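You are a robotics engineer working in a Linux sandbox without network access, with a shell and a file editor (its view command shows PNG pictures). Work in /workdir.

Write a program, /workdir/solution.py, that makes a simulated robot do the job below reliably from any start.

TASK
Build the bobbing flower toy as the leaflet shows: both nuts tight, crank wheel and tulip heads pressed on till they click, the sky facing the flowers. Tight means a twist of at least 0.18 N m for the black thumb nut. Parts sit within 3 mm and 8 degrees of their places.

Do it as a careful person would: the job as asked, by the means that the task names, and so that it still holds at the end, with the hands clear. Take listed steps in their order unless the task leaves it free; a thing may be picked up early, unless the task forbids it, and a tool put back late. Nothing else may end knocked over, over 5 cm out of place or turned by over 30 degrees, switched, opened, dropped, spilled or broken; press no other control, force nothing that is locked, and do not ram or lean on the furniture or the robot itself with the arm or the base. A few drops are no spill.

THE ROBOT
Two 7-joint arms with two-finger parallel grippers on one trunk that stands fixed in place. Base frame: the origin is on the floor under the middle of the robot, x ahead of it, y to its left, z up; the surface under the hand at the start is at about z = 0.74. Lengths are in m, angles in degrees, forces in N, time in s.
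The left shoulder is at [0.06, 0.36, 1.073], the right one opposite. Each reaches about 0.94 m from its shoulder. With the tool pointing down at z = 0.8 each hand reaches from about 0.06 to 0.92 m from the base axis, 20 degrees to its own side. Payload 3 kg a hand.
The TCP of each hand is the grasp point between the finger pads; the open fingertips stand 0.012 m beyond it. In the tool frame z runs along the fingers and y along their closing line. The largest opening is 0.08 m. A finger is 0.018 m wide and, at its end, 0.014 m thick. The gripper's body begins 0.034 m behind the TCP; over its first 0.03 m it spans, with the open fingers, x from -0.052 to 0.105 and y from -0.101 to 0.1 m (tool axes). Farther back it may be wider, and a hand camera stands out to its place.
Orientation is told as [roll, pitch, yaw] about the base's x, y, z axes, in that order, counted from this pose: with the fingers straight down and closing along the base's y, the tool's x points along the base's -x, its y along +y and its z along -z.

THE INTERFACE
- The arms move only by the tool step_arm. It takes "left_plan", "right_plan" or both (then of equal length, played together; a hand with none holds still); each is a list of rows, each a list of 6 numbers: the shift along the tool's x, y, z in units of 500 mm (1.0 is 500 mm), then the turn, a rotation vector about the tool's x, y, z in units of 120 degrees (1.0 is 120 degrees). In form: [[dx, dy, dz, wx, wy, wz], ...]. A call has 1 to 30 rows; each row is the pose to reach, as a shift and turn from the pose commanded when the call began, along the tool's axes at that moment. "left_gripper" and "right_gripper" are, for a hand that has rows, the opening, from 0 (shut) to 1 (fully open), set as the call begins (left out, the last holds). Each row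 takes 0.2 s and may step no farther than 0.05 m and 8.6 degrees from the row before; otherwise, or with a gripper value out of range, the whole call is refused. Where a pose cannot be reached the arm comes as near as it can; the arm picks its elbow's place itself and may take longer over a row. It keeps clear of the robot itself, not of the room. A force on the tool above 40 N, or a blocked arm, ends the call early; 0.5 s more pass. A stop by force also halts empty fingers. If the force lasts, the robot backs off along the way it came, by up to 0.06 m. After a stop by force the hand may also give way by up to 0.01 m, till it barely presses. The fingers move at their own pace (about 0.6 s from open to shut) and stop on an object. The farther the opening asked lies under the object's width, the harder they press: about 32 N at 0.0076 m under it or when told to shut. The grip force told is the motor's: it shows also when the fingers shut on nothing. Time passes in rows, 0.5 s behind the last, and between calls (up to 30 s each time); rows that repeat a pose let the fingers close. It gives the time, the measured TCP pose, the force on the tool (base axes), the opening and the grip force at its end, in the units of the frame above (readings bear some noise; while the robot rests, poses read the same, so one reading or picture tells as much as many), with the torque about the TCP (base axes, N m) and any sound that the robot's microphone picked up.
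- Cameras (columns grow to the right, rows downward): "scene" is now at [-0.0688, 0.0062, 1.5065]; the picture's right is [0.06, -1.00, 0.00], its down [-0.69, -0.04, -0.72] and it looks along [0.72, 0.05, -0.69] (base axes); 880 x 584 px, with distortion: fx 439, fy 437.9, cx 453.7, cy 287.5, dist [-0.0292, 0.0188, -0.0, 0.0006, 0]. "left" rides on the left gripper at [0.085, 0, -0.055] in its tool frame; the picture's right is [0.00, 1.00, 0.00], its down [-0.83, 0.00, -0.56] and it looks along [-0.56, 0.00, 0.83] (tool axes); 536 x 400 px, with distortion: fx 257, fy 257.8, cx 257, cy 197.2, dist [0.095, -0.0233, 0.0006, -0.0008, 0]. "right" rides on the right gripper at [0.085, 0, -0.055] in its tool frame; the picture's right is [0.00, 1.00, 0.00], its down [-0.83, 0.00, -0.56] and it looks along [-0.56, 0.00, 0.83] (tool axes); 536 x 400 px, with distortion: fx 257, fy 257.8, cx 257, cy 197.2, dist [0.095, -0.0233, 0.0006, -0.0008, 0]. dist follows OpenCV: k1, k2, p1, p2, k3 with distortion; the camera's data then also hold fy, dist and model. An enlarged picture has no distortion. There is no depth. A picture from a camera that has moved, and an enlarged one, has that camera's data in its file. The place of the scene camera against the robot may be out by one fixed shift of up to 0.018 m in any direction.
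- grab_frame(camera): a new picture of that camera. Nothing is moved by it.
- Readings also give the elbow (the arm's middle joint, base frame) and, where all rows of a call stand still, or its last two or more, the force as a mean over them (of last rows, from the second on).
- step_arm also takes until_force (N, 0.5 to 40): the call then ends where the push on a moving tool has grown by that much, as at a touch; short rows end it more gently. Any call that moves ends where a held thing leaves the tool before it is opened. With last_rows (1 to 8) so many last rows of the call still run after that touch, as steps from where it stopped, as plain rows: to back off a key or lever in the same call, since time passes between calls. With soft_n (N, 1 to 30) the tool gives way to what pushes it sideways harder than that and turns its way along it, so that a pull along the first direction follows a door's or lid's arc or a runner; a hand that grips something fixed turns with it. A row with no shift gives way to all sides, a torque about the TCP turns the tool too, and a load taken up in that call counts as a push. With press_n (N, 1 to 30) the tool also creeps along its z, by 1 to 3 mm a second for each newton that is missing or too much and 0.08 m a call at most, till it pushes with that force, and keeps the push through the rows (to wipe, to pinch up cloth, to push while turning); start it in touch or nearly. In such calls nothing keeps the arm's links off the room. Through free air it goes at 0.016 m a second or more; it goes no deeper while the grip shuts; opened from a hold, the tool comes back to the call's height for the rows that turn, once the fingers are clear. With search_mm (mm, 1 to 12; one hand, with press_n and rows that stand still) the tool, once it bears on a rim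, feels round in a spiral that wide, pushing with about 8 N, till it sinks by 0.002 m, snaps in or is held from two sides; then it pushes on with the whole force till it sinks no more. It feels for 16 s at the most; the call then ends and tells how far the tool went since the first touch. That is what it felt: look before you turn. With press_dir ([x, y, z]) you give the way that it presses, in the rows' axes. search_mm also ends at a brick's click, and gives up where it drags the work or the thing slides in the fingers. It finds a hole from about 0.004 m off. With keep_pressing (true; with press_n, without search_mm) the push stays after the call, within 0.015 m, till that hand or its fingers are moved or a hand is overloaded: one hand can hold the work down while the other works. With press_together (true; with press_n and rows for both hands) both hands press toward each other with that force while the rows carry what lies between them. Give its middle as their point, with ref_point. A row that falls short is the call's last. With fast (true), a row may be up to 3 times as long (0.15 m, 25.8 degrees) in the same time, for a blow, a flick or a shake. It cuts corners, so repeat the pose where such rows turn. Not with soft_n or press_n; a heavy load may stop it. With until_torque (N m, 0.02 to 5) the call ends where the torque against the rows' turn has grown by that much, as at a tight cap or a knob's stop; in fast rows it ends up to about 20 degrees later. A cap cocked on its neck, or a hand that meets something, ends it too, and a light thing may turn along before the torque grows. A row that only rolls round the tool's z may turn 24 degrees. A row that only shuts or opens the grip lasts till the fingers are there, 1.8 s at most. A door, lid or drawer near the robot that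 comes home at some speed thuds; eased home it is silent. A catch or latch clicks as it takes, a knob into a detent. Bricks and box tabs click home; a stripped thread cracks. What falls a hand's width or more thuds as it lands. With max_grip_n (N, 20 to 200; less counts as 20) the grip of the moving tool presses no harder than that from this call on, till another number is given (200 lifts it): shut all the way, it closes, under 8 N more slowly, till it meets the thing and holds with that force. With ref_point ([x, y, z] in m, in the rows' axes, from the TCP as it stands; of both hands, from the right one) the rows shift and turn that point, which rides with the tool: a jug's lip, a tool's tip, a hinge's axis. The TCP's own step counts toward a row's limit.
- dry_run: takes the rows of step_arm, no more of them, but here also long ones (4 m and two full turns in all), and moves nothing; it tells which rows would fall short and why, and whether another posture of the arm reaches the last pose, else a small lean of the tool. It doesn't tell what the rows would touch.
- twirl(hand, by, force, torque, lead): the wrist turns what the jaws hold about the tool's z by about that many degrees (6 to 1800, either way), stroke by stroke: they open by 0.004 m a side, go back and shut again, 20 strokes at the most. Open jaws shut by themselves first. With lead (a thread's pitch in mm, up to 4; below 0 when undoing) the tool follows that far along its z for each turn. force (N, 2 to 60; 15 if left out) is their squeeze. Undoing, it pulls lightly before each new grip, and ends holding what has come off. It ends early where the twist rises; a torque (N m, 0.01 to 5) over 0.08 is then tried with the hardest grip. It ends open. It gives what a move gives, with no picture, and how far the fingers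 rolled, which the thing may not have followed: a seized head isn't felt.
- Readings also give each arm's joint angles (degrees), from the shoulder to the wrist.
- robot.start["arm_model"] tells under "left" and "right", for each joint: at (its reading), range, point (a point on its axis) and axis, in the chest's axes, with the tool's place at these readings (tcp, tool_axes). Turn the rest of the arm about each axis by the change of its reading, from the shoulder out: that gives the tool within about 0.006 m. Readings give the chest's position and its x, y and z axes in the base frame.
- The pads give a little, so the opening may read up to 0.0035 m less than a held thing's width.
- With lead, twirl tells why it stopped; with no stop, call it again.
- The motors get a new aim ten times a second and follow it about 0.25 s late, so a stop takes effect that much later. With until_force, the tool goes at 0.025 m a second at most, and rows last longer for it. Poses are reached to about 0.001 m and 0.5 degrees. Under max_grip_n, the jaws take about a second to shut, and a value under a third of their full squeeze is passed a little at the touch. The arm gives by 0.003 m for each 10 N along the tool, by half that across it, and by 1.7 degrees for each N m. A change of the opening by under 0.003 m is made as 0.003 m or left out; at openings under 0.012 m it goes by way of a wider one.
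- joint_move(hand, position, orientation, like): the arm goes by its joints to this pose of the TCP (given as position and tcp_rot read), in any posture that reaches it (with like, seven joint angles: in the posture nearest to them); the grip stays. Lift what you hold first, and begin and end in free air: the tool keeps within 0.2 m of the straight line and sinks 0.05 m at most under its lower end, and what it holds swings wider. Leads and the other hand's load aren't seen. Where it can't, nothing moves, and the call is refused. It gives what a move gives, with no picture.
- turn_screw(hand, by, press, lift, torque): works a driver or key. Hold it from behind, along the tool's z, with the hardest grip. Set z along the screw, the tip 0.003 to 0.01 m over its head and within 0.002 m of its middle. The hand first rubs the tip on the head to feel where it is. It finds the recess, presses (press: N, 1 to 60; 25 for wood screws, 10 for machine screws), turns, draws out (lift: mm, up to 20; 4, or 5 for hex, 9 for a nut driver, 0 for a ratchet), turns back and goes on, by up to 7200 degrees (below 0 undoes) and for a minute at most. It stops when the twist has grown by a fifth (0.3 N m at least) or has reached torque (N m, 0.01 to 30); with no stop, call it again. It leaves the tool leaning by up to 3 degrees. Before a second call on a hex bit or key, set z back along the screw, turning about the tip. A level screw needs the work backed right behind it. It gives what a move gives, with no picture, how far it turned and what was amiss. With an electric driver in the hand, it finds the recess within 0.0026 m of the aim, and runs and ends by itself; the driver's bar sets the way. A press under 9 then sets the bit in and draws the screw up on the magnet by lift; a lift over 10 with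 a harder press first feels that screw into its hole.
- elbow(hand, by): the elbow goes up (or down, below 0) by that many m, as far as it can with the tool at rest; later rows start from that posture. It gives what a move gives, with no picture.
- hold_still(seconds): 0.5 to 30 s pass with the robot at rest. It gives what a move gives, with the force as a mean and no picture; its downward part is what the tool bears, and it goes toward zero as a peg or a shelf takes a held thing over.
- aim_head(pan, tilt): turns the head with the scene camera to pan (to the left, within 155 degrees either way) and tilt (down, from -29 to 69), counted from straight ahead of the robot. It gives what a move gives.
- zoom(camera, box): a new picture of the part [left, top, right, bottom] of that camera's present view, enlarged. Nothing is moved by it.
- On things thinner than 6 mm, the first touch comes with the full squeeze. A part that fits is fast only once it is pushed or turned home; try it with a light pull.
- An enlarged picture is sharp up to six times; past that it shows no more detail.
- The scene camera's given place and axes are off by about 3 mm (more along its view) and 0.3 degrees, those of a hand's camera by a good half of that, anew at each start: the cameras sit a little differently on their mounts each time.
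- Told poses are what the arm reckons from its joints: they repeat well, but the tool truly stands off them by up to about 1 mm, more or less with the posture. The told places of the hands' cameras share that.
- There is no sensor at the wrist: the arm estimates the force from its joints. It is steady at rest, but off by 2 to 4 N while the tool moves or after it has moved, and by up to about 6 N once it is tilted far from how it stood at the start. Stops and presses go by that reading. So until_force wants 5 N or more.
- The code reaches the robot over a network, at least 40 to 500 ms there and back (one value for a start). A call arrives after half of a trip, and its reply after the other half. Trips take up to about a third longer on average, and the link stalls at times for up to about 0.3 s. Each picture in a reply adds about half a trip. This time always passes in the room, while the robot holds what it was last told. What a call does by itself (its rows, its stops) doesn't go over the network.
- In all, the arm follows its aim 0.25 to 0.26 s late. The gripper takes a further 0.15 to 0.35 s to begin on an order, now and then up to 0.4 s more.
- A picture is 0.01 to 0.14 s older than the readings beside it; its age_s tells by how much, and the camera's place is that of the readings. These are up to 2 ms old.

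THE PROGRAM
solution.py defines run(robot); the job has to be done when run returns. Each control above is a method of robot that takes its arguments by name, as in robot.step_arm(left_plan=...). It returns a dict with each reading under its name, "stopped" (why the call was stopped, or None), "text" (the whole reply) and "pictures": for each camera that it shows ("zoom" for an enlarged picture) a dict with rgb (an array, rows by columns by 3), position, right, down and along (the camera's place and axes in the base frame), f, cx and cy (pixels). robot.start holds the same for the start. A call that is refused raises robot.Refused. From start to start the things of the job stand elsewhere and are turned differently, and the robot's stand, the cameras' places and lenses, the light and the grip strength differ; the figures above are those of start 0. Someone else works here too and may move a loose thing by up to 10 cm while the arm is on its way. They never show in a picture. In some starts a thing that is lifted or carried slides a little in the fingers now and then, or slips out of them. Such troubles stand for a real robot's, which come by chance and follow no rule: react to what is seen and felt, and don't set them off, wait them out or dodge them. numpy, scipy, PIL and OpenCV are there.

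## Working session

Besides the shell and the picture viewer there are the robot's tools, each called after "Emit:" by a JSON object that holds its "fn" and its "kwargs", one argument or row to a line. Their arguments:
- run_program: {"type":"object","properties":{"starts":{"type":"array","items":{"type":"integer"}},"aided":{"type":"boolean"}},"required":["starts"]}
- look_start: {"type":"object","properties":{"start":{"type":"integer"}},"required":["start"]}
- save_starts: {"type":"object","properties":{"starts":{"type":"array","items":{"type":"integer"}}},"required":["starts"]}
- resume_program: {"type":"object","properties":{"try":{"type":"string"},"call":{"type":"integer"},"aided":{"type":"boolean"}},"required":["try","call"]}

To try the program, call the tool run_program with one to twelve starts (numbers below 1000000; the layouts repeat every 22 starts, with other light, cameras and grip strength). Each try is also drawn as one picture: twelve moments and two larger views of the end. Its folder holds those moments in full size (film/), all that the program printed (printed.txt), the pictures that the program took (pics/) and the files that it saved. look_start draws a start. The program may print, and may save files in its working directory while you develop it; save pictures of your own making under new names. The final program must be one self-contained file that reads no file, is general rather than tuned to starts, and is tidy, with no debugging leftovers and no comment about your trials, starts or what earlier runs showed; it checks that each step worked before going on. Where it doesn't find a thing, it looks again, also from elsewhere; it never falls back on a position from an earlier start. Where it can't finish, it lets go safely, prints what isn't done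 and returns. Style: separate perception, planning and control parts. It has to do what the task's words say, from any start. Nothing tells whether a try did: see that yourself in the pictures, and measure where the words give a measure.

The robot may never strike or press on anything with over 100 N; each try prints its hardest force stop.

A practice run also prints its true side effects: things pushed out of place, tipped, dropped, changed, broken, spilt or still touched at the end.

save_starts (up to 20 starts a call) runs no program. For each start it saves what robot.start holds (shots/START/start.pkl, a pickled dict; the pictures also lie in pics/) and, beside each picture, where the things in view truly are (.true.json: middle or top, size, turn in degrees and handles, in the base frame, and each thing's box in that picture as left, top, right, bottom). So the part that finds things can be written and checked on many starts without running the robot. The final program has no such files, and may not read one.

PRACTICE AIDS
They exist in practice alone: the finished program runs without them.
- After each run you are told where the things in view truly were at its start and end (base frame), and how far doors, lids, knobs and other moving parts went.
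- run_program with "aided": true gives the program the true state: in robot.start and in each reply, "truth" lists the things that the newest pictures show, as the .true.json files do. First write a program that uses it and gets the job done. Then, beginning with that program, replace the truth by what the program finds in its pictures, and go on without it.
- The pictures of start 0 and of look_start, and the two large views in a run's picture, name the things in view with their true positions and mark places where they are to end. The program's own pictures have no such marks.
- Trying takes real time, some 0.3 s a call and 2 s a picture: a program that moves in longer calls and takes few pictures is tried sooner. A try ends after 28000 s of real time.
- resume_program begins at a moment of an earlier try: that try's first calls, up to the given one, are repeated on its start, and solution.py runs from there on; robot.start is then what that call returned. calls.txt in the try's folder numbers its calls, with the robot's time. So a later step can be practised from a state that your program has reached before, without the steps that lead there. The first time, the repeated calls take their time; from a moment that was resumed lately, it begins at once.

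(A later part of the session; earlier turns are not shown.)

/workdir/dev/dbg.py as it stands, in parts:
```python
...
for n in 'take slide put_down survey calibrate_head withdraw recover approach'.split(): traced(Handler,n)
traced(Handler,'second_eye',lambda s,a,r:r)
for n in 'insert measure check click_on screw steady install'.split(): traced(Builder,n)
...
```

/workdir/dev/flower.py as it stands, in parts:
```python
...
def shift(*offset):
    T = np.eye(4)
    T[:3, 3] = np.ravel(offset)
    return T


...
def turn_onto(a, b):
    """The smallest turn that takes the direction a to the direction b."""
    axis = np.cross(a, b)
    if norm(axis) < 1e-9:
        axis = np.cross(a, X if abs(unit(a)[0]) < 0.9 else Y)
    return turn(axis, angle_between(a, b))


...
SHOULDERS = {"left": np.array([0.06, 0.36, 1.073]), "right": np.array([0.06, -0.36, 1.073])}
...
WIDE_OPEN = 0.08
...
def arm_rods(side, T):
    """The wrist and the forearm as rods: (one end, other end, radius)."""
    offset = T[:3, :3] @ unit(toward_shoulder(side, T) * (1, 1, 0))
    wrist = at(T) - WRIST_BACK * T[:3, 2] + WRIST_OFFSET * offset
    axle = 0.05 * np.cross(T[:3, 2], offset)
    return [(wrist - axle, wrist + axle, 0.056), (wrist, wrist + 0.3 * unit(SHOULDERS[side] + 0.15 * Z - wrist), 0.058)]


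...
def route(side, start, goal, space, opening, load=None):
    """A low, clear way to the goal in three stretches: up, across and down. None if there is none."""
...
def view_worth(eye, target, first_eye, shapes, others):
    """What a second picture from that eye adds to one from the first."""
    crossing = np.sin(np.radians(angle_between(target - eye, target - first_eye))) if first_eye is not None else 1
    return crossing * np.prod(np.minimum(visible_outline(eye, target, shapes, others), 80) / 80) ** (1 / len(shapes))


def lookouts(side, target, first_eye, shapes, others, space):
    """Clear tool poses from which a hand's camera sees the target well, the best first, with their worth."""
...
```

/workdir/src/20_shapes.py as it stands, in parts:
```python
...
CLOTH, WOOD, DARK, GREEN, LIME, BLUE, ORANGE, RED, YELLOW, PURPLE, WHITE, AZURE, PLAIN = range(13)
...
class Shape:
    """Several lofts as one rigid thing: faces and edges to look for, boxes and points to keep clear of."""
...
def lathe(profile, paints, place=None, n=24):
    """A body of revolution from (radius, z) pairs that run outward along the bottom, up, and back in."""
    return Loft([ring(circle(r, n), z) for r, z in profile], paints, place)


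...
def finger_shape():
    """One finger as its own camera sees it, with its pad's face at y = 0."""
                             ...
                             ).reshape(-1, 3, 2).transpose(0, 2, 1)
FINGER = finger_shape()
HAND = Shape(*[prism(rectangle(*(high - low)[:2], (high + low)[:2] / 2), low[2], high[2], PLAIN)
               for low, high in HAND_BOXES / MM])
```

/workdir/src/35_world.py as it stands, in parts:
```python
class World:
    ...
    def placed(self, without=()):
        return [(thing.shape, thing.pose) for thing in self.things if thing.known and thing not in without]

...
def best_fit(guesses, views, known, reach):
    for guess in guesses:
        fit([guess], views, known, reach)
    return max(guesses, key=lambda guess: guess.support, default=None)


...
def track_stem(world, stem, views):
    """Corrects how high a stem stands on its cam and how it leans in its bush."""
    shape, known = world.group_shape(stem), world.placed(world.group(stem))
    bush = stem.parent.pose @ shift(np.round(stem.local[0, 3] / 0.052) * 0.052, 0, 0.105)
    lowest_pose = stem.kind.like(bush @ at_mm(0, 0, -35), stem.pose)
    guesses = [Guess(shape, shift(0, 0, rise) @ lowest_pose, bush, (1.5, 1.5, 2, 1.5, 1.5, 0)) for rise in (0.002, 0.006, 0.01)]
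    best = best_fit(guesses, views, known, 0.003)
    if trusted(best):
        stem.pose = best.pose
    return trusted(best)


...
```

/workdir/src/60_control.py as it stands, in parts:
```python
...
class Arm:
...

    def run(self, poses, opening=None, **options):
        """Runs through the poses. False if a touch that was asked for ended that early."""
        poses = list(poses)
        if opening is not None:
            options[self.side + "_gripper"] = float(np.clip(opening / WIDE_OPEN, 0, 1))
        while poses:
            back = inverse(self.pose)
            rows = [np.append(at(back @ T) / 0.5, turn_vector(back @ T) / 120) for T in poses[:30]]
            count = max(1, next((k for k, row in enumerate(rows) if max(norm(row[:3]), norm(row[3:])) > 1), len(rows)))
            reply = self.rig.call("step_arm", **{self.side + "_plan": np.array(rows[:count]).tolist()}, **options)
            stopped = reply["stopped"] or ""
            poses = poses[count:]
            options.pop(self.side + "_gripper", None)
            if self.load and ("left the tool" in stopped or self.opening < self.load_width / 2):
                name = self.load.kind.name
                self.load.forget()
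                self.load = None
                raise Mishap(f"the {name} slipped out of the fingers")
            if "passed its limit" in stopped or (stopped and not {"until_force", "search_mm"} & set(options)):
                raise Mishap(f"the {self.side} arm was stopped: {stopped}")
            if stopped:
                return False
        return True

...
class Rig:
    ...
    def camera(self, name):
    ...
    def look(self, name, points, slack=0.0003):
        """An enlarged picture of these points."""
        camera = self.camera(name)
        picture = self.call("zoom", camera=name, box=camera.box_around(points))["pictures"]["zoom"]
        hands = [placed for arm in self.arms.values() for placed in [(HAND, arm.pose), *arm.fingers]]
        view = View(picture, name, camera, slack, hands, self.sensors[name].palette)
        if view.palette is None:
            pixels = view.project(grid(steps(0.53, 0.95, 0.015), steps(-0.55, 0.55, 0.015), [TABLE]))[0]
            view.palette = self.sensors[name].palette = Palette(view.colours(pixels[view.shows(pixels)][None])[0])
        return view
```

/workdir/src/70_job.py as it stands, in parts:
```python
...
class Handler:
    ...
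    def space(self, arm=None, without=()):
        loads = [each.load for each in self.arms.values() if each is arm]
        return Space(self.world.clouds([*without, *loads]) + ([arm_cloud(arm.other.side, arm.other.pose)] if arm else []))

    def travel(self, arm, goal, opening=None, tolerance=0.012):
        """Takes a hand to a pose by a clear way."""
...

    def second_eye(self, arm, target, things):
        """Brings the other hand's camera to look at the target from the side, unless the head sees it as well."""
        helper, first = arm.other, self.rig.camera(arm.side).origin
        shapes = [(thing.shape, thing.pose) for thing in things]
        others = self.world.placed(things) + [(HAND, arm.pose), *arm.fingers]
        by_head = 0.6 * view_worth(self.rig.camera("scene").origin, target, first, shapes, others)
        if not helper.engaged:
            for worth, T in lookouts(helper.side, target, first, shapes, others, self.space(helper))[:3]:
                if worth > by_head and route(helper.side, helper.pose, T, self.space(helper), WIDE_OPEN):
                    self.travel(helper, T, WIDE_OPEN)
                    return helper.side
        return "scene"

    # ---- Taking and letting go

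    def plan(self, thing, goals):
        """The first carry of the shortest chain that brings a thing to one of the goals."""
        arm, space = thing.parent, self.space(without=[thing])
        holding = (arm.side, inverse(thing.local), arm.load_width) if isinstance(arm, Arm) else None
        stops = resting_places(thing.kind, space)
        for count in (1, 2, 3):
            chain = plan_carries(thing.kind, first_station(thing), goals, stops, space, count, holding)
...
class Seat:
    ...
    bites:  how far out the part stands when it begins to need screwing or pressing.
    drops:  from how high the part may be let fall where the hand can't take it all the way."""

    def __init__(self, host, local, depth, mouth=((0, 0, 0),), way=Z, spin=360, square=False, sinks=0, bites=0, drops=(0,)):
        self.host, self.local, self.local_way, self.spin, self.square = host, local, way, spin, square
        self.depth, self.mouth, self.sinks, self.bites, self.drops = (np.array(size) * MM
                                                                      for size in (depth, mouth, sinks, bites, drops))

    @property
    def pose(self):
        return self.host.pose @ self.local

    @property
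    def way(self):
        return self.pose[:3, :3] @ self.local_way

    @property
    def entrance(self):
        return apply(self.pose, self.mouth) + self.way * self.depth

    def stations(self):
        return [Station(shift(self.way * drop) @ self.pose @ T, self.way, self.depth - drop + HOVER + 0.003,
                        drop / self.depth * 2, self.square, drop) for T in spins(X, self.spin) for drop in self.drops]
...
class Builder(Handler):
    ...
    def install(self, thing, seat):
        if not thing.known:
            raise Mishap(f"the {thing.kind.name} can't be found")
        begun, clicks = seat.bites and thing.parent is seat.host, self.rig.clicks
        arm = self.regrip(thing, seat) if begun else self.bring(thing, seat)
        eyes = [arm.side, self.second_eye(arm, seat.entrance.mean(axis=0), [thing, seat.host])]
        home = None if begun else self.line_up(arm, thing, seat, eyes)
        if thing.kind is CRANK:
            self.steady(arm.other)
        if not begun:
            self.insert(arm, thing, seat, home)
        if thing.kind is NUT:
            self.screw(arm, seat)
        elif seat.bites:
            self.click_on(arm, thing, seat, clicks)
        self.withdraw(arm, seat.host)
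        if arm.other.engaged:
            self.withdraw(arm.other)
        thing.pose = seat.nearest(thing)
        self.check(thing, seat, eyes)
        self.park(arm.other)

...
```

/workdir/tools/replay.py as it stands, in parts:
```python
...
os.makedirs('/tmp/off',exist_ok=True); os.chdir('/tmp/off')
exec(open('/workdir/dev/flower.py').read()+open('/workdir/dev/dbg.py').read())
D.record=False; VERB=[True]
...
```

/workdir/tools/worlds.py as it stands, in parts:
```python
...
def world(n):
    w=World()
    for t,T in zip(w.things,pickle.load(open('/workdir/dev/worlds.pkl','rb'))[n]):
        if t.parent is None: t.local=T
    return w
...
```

View /workdir/pics/a.png

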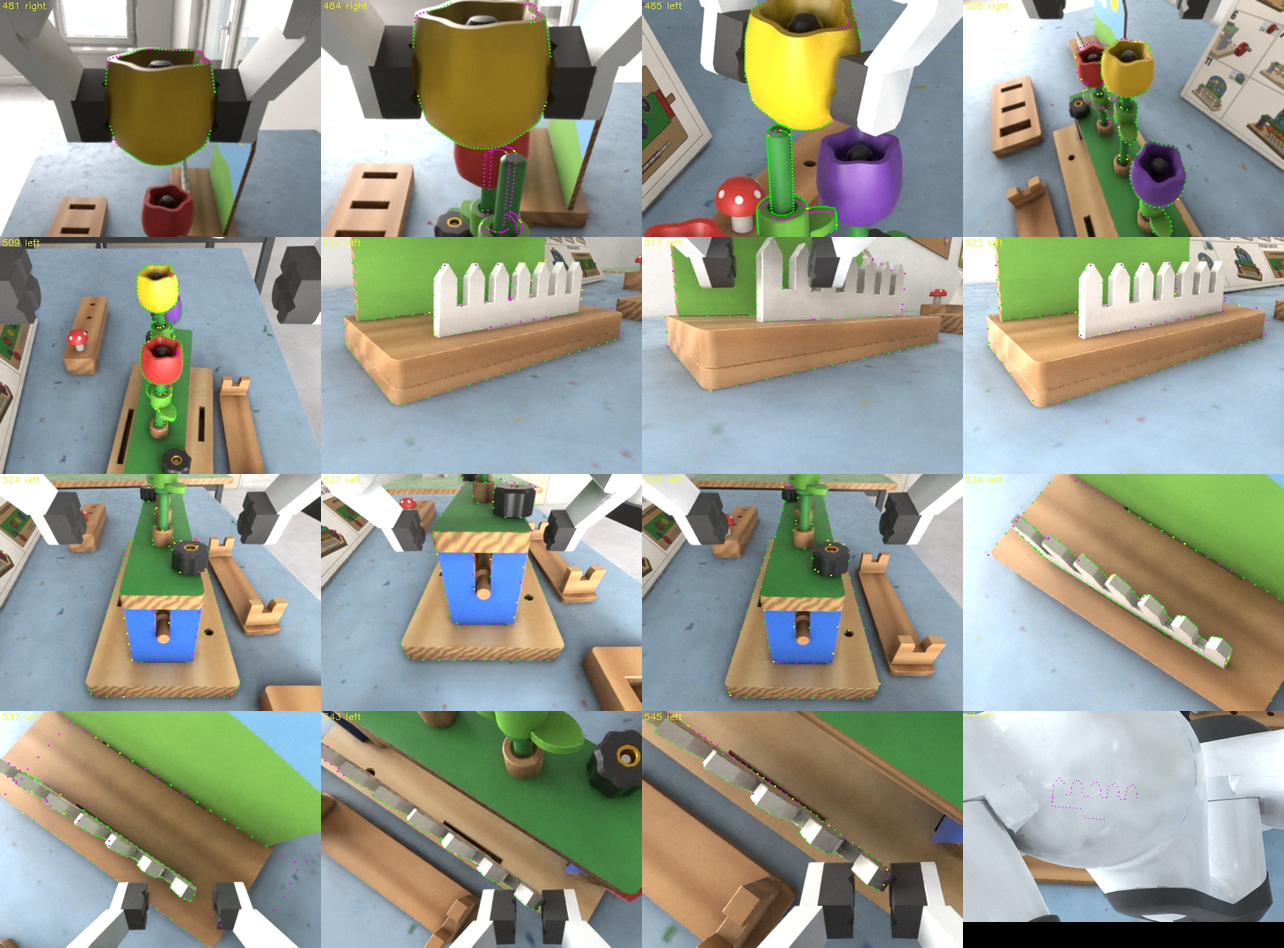

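```bash
cd /workdir; python - <<'EOF'
p='src/20_shapes.py'; s=open(p).read()
s=s.replace('''FINGER = finger_shape()
''','''FINGER = finger_shape()
LIMB = Shape(lathe([(0, -70), (50, -55), (72, -10), (72, 370), (55, 425), (0, 445)], PLAIN, n=8))
''')
open(p,'w').write(s)
p='src/60_control.py'; s=open(p).read()
s=s.replace('''    def run(self, poses''','''    @property
    def links(self):
        """All of the arm that can hide something from a camera."""
        ends = SHOULDERS[self.side], np.array(self.rig.readings[self.side + "_elbow"]), arm_rods(self.side, self.pose)[1][0]
        return [(HAND, self.pose), *self.fingers, *[(LIMB, shift(a) @ turn_onto(Z, b - a)) for a, b in zip(ends, ends[1:])]]

    def run(self, poses''')
s=s.replace("[placed for arm in self.arms.values() for placed in [(HAND, arm.pose), *arm.fingers]]","[link for arm in self.arms.values() for link in arm.links]")
open(p,'w').write(s)
p='src/70_job.py'; s=open(p).read()
a=s.index('    def second_eye(self'); b=s.index('    # ---- Taking and letting go')
s=s[:a]+'''    def eyes_on(self, arm, target, things):
        """The cameras to watch a hand's work with: its own, and the head's or the other hand's, brought to the side."""
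        helper, first = arm.other, self.rig.camera(arm.side).origin
        shapes = [(thing.shape, thing.pose) for thing in things]
        others = self.world.placed(things) + arm.links
        by_head = 0.6 * view_worth(self.rig.camera("scene").origin, target, first, shapes, others + helper.links)
        if not helper.engaged:
            for worth, T in lookouts(helper.side, target, first, shapes, others, self.space(helper))[:3]:
                if worth > max(by_head, 0.1) and route(helper.side, helper.pose, T, self.space(helper), WIDE_OPEN):
                    self.travel(helper, T, WIDE_OPEN)
                    return [arm.side, helper.side]
        return [arm.side, "scene"] if by_head > 0.1 else [arm.side]

'''+s[b:]
s=s.replace("eyes = [arm.side, self.second_eye(arm, seat.entrance.mean(axis=0), [thing, seat.host])]","eyes = self.eyes_on(arm, seat.entrance.mean(axis=0), [thing, seat.host])")
open(p,'w').write(s)
p='src/35_world.py'; s=open(p).read()
s=s.replace("for rise in (0.002, 0.006, 0.01)]\n    best = best_fit(guesses, views, known, 0.003)","for rise in (0.003, 0.009)]\n    best = best_fit(guesses, views, known, 0.007)")
open(p,'w').write(s)
p='dev/dbg.py'; s=open(p).read()
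s=s.replace("'second_eye'","'eyes_on'")
open(p,'w').write(s)
EOF
sed -i 's/second_eye/\\] eyes_on/' tools/brief.sh
python dev/build.py; python tools/replay.py 038 483 484 | cut -c1-170;  python tools/replay.py 038 544 545 | cut -c1-170; python tools/replay.py 038 507 508 | cut -c1-170
```

```text
## 483 measure
measure right yellow tulip
    fit [484, 485] yellow tulip s0.86 n211 d[ 0.4 -0.1 -0.2 -0.1 -0.6  0. ] {'left': [1.1, -0.2, -0.6]}
    fit [484, 485] grp s0.65 n215 d[-0.1  2.2  3.9 -1.1 -0.6  0. ] {'left': [0.1, 0.4, -0.3]}
    fit [484, 485] grp s0.93 n236 d[ 1.1  3.1  1.  -0.6 -1.1  0. ] {'left': [-0.3, 0.9, 0.2]}
    fit [484, 485] yellow tulip s0.83 n209 d[-0.1 -0.   0.   0.2  0.1  0.1] | grp s0.93 n228 d[-0.  -0.3  0.2 -0.1 -0.1  0. ] {}
   => None
## 544 measure
measure left fence
    fit [545, 546] fence s0.84 n98 d[-0.2 -0.1  0.2 -0.1  0.4 -0. ] {}
    fit [545, 546] grp s0.91 n137 d[ 1.1 -0.1  0.2  0.1  0.2  0.1] {}
    fit [545, 546] fence s0.81 n99 d[-0.2  0.   0.1  0.1  0.2  0.1] | grp s0.90 n140 d[ 0.  -0.  -0.1  0.1  0.1  0. ] {}
   => None
## 507 check
check yellow tulip
    fit [508, 509] grp s0.94 n231 d[-2.7  0.2  0.1 -0.2 -0.  -0.8] {'left': [1.0, -1.0, -0.3], 'right': [-0.4, 1.0, -0.1]}
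    fit [508, 509] grp s0.86 n142 d[ 0.2  0.   6.4 -2.2  0.3  0. ] {'left': [0.2, -0.6, -1.5], 'right': [-0.3, 0.8, -2.1]}
    fit [508, 509] grp s0.89 n141 d[-0.1 -0.1  1.8 -2.2  0.4  0. ] {'left': [0.3, -1.0, -0.3], 'right': [-0.2, 0.9, -0.7]}
    fit [508, 509] grp s0.91 n82 d[ 1.1  0.6  3.3 -1.5 -2.4  0. ] {'left': [0.6, 1.0, -1.0], 'right': [-1.1, 0.1, -0.8]}
    fit [508, 509] grp s0.93 n84 d[ 1.   0.6 -0.4 -1.  -2.1  0. ] {'left': [0.1, 0.0, 0.6], 'right': [-0.6, 1.1, -0.3]}
    fit [508, 509] grp s0.81 n163 d[ 0.4 -0.3 -0.6  2.  -0.2  0. ] {'left': [0.8, -0.4, -0.4], 'right': [-0.4, 0.7, 0.7]}
    fit [508, 509] grp s0.75 n160 d[ 0.5 -0.3 -5.1  2.  -0.2  0. ] {'left': [0.7, -0.8, 0.9], 'right': [-0.3, 1.2, 1.9]}
   => None
```

```bash
cd /workdir && ls && wc -l src/*.py dev/*.py tools/*
```

```text
dev
pics
runs
shots
solution.py
src
start0
tools
   110 src/10_geometry.py
   244 src/20_shapes.py
   137 src/25_things.py
   325 src/30_vision.py
   157 src/35_world.py
   438 src/50_planning.py
   150 src/60_control.py
   464 src/70_job.py
    32 src/80_steps.py
     9 dev/build.py
   101 dev/dbg.py
  2057 dev/flower.py
    58 dev/lib0.py
    94 dev/models0.py
    26 dev/s1.py
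    26 dev/s2.py
    41 dev/survey.py
     7 dev/t1.py
    12 dev/t2.py
    12 dev/t3.py
     8 dev/t4.py
    41 tools/ba.py
     3 tools/brief.sh
     7 tools/cp.py
    45 tools/data.py
    35 tools/dry.py
    18 tools/grid.py
    23 tools/label.py
     4 tools/log.sh
    13 tools/mont.py
     9 tools/ov.py
    41 tools/replay.py
    12 tools/shots.py
    11 tools/top.py
    34 tools/worlds.py
  4804 total
```

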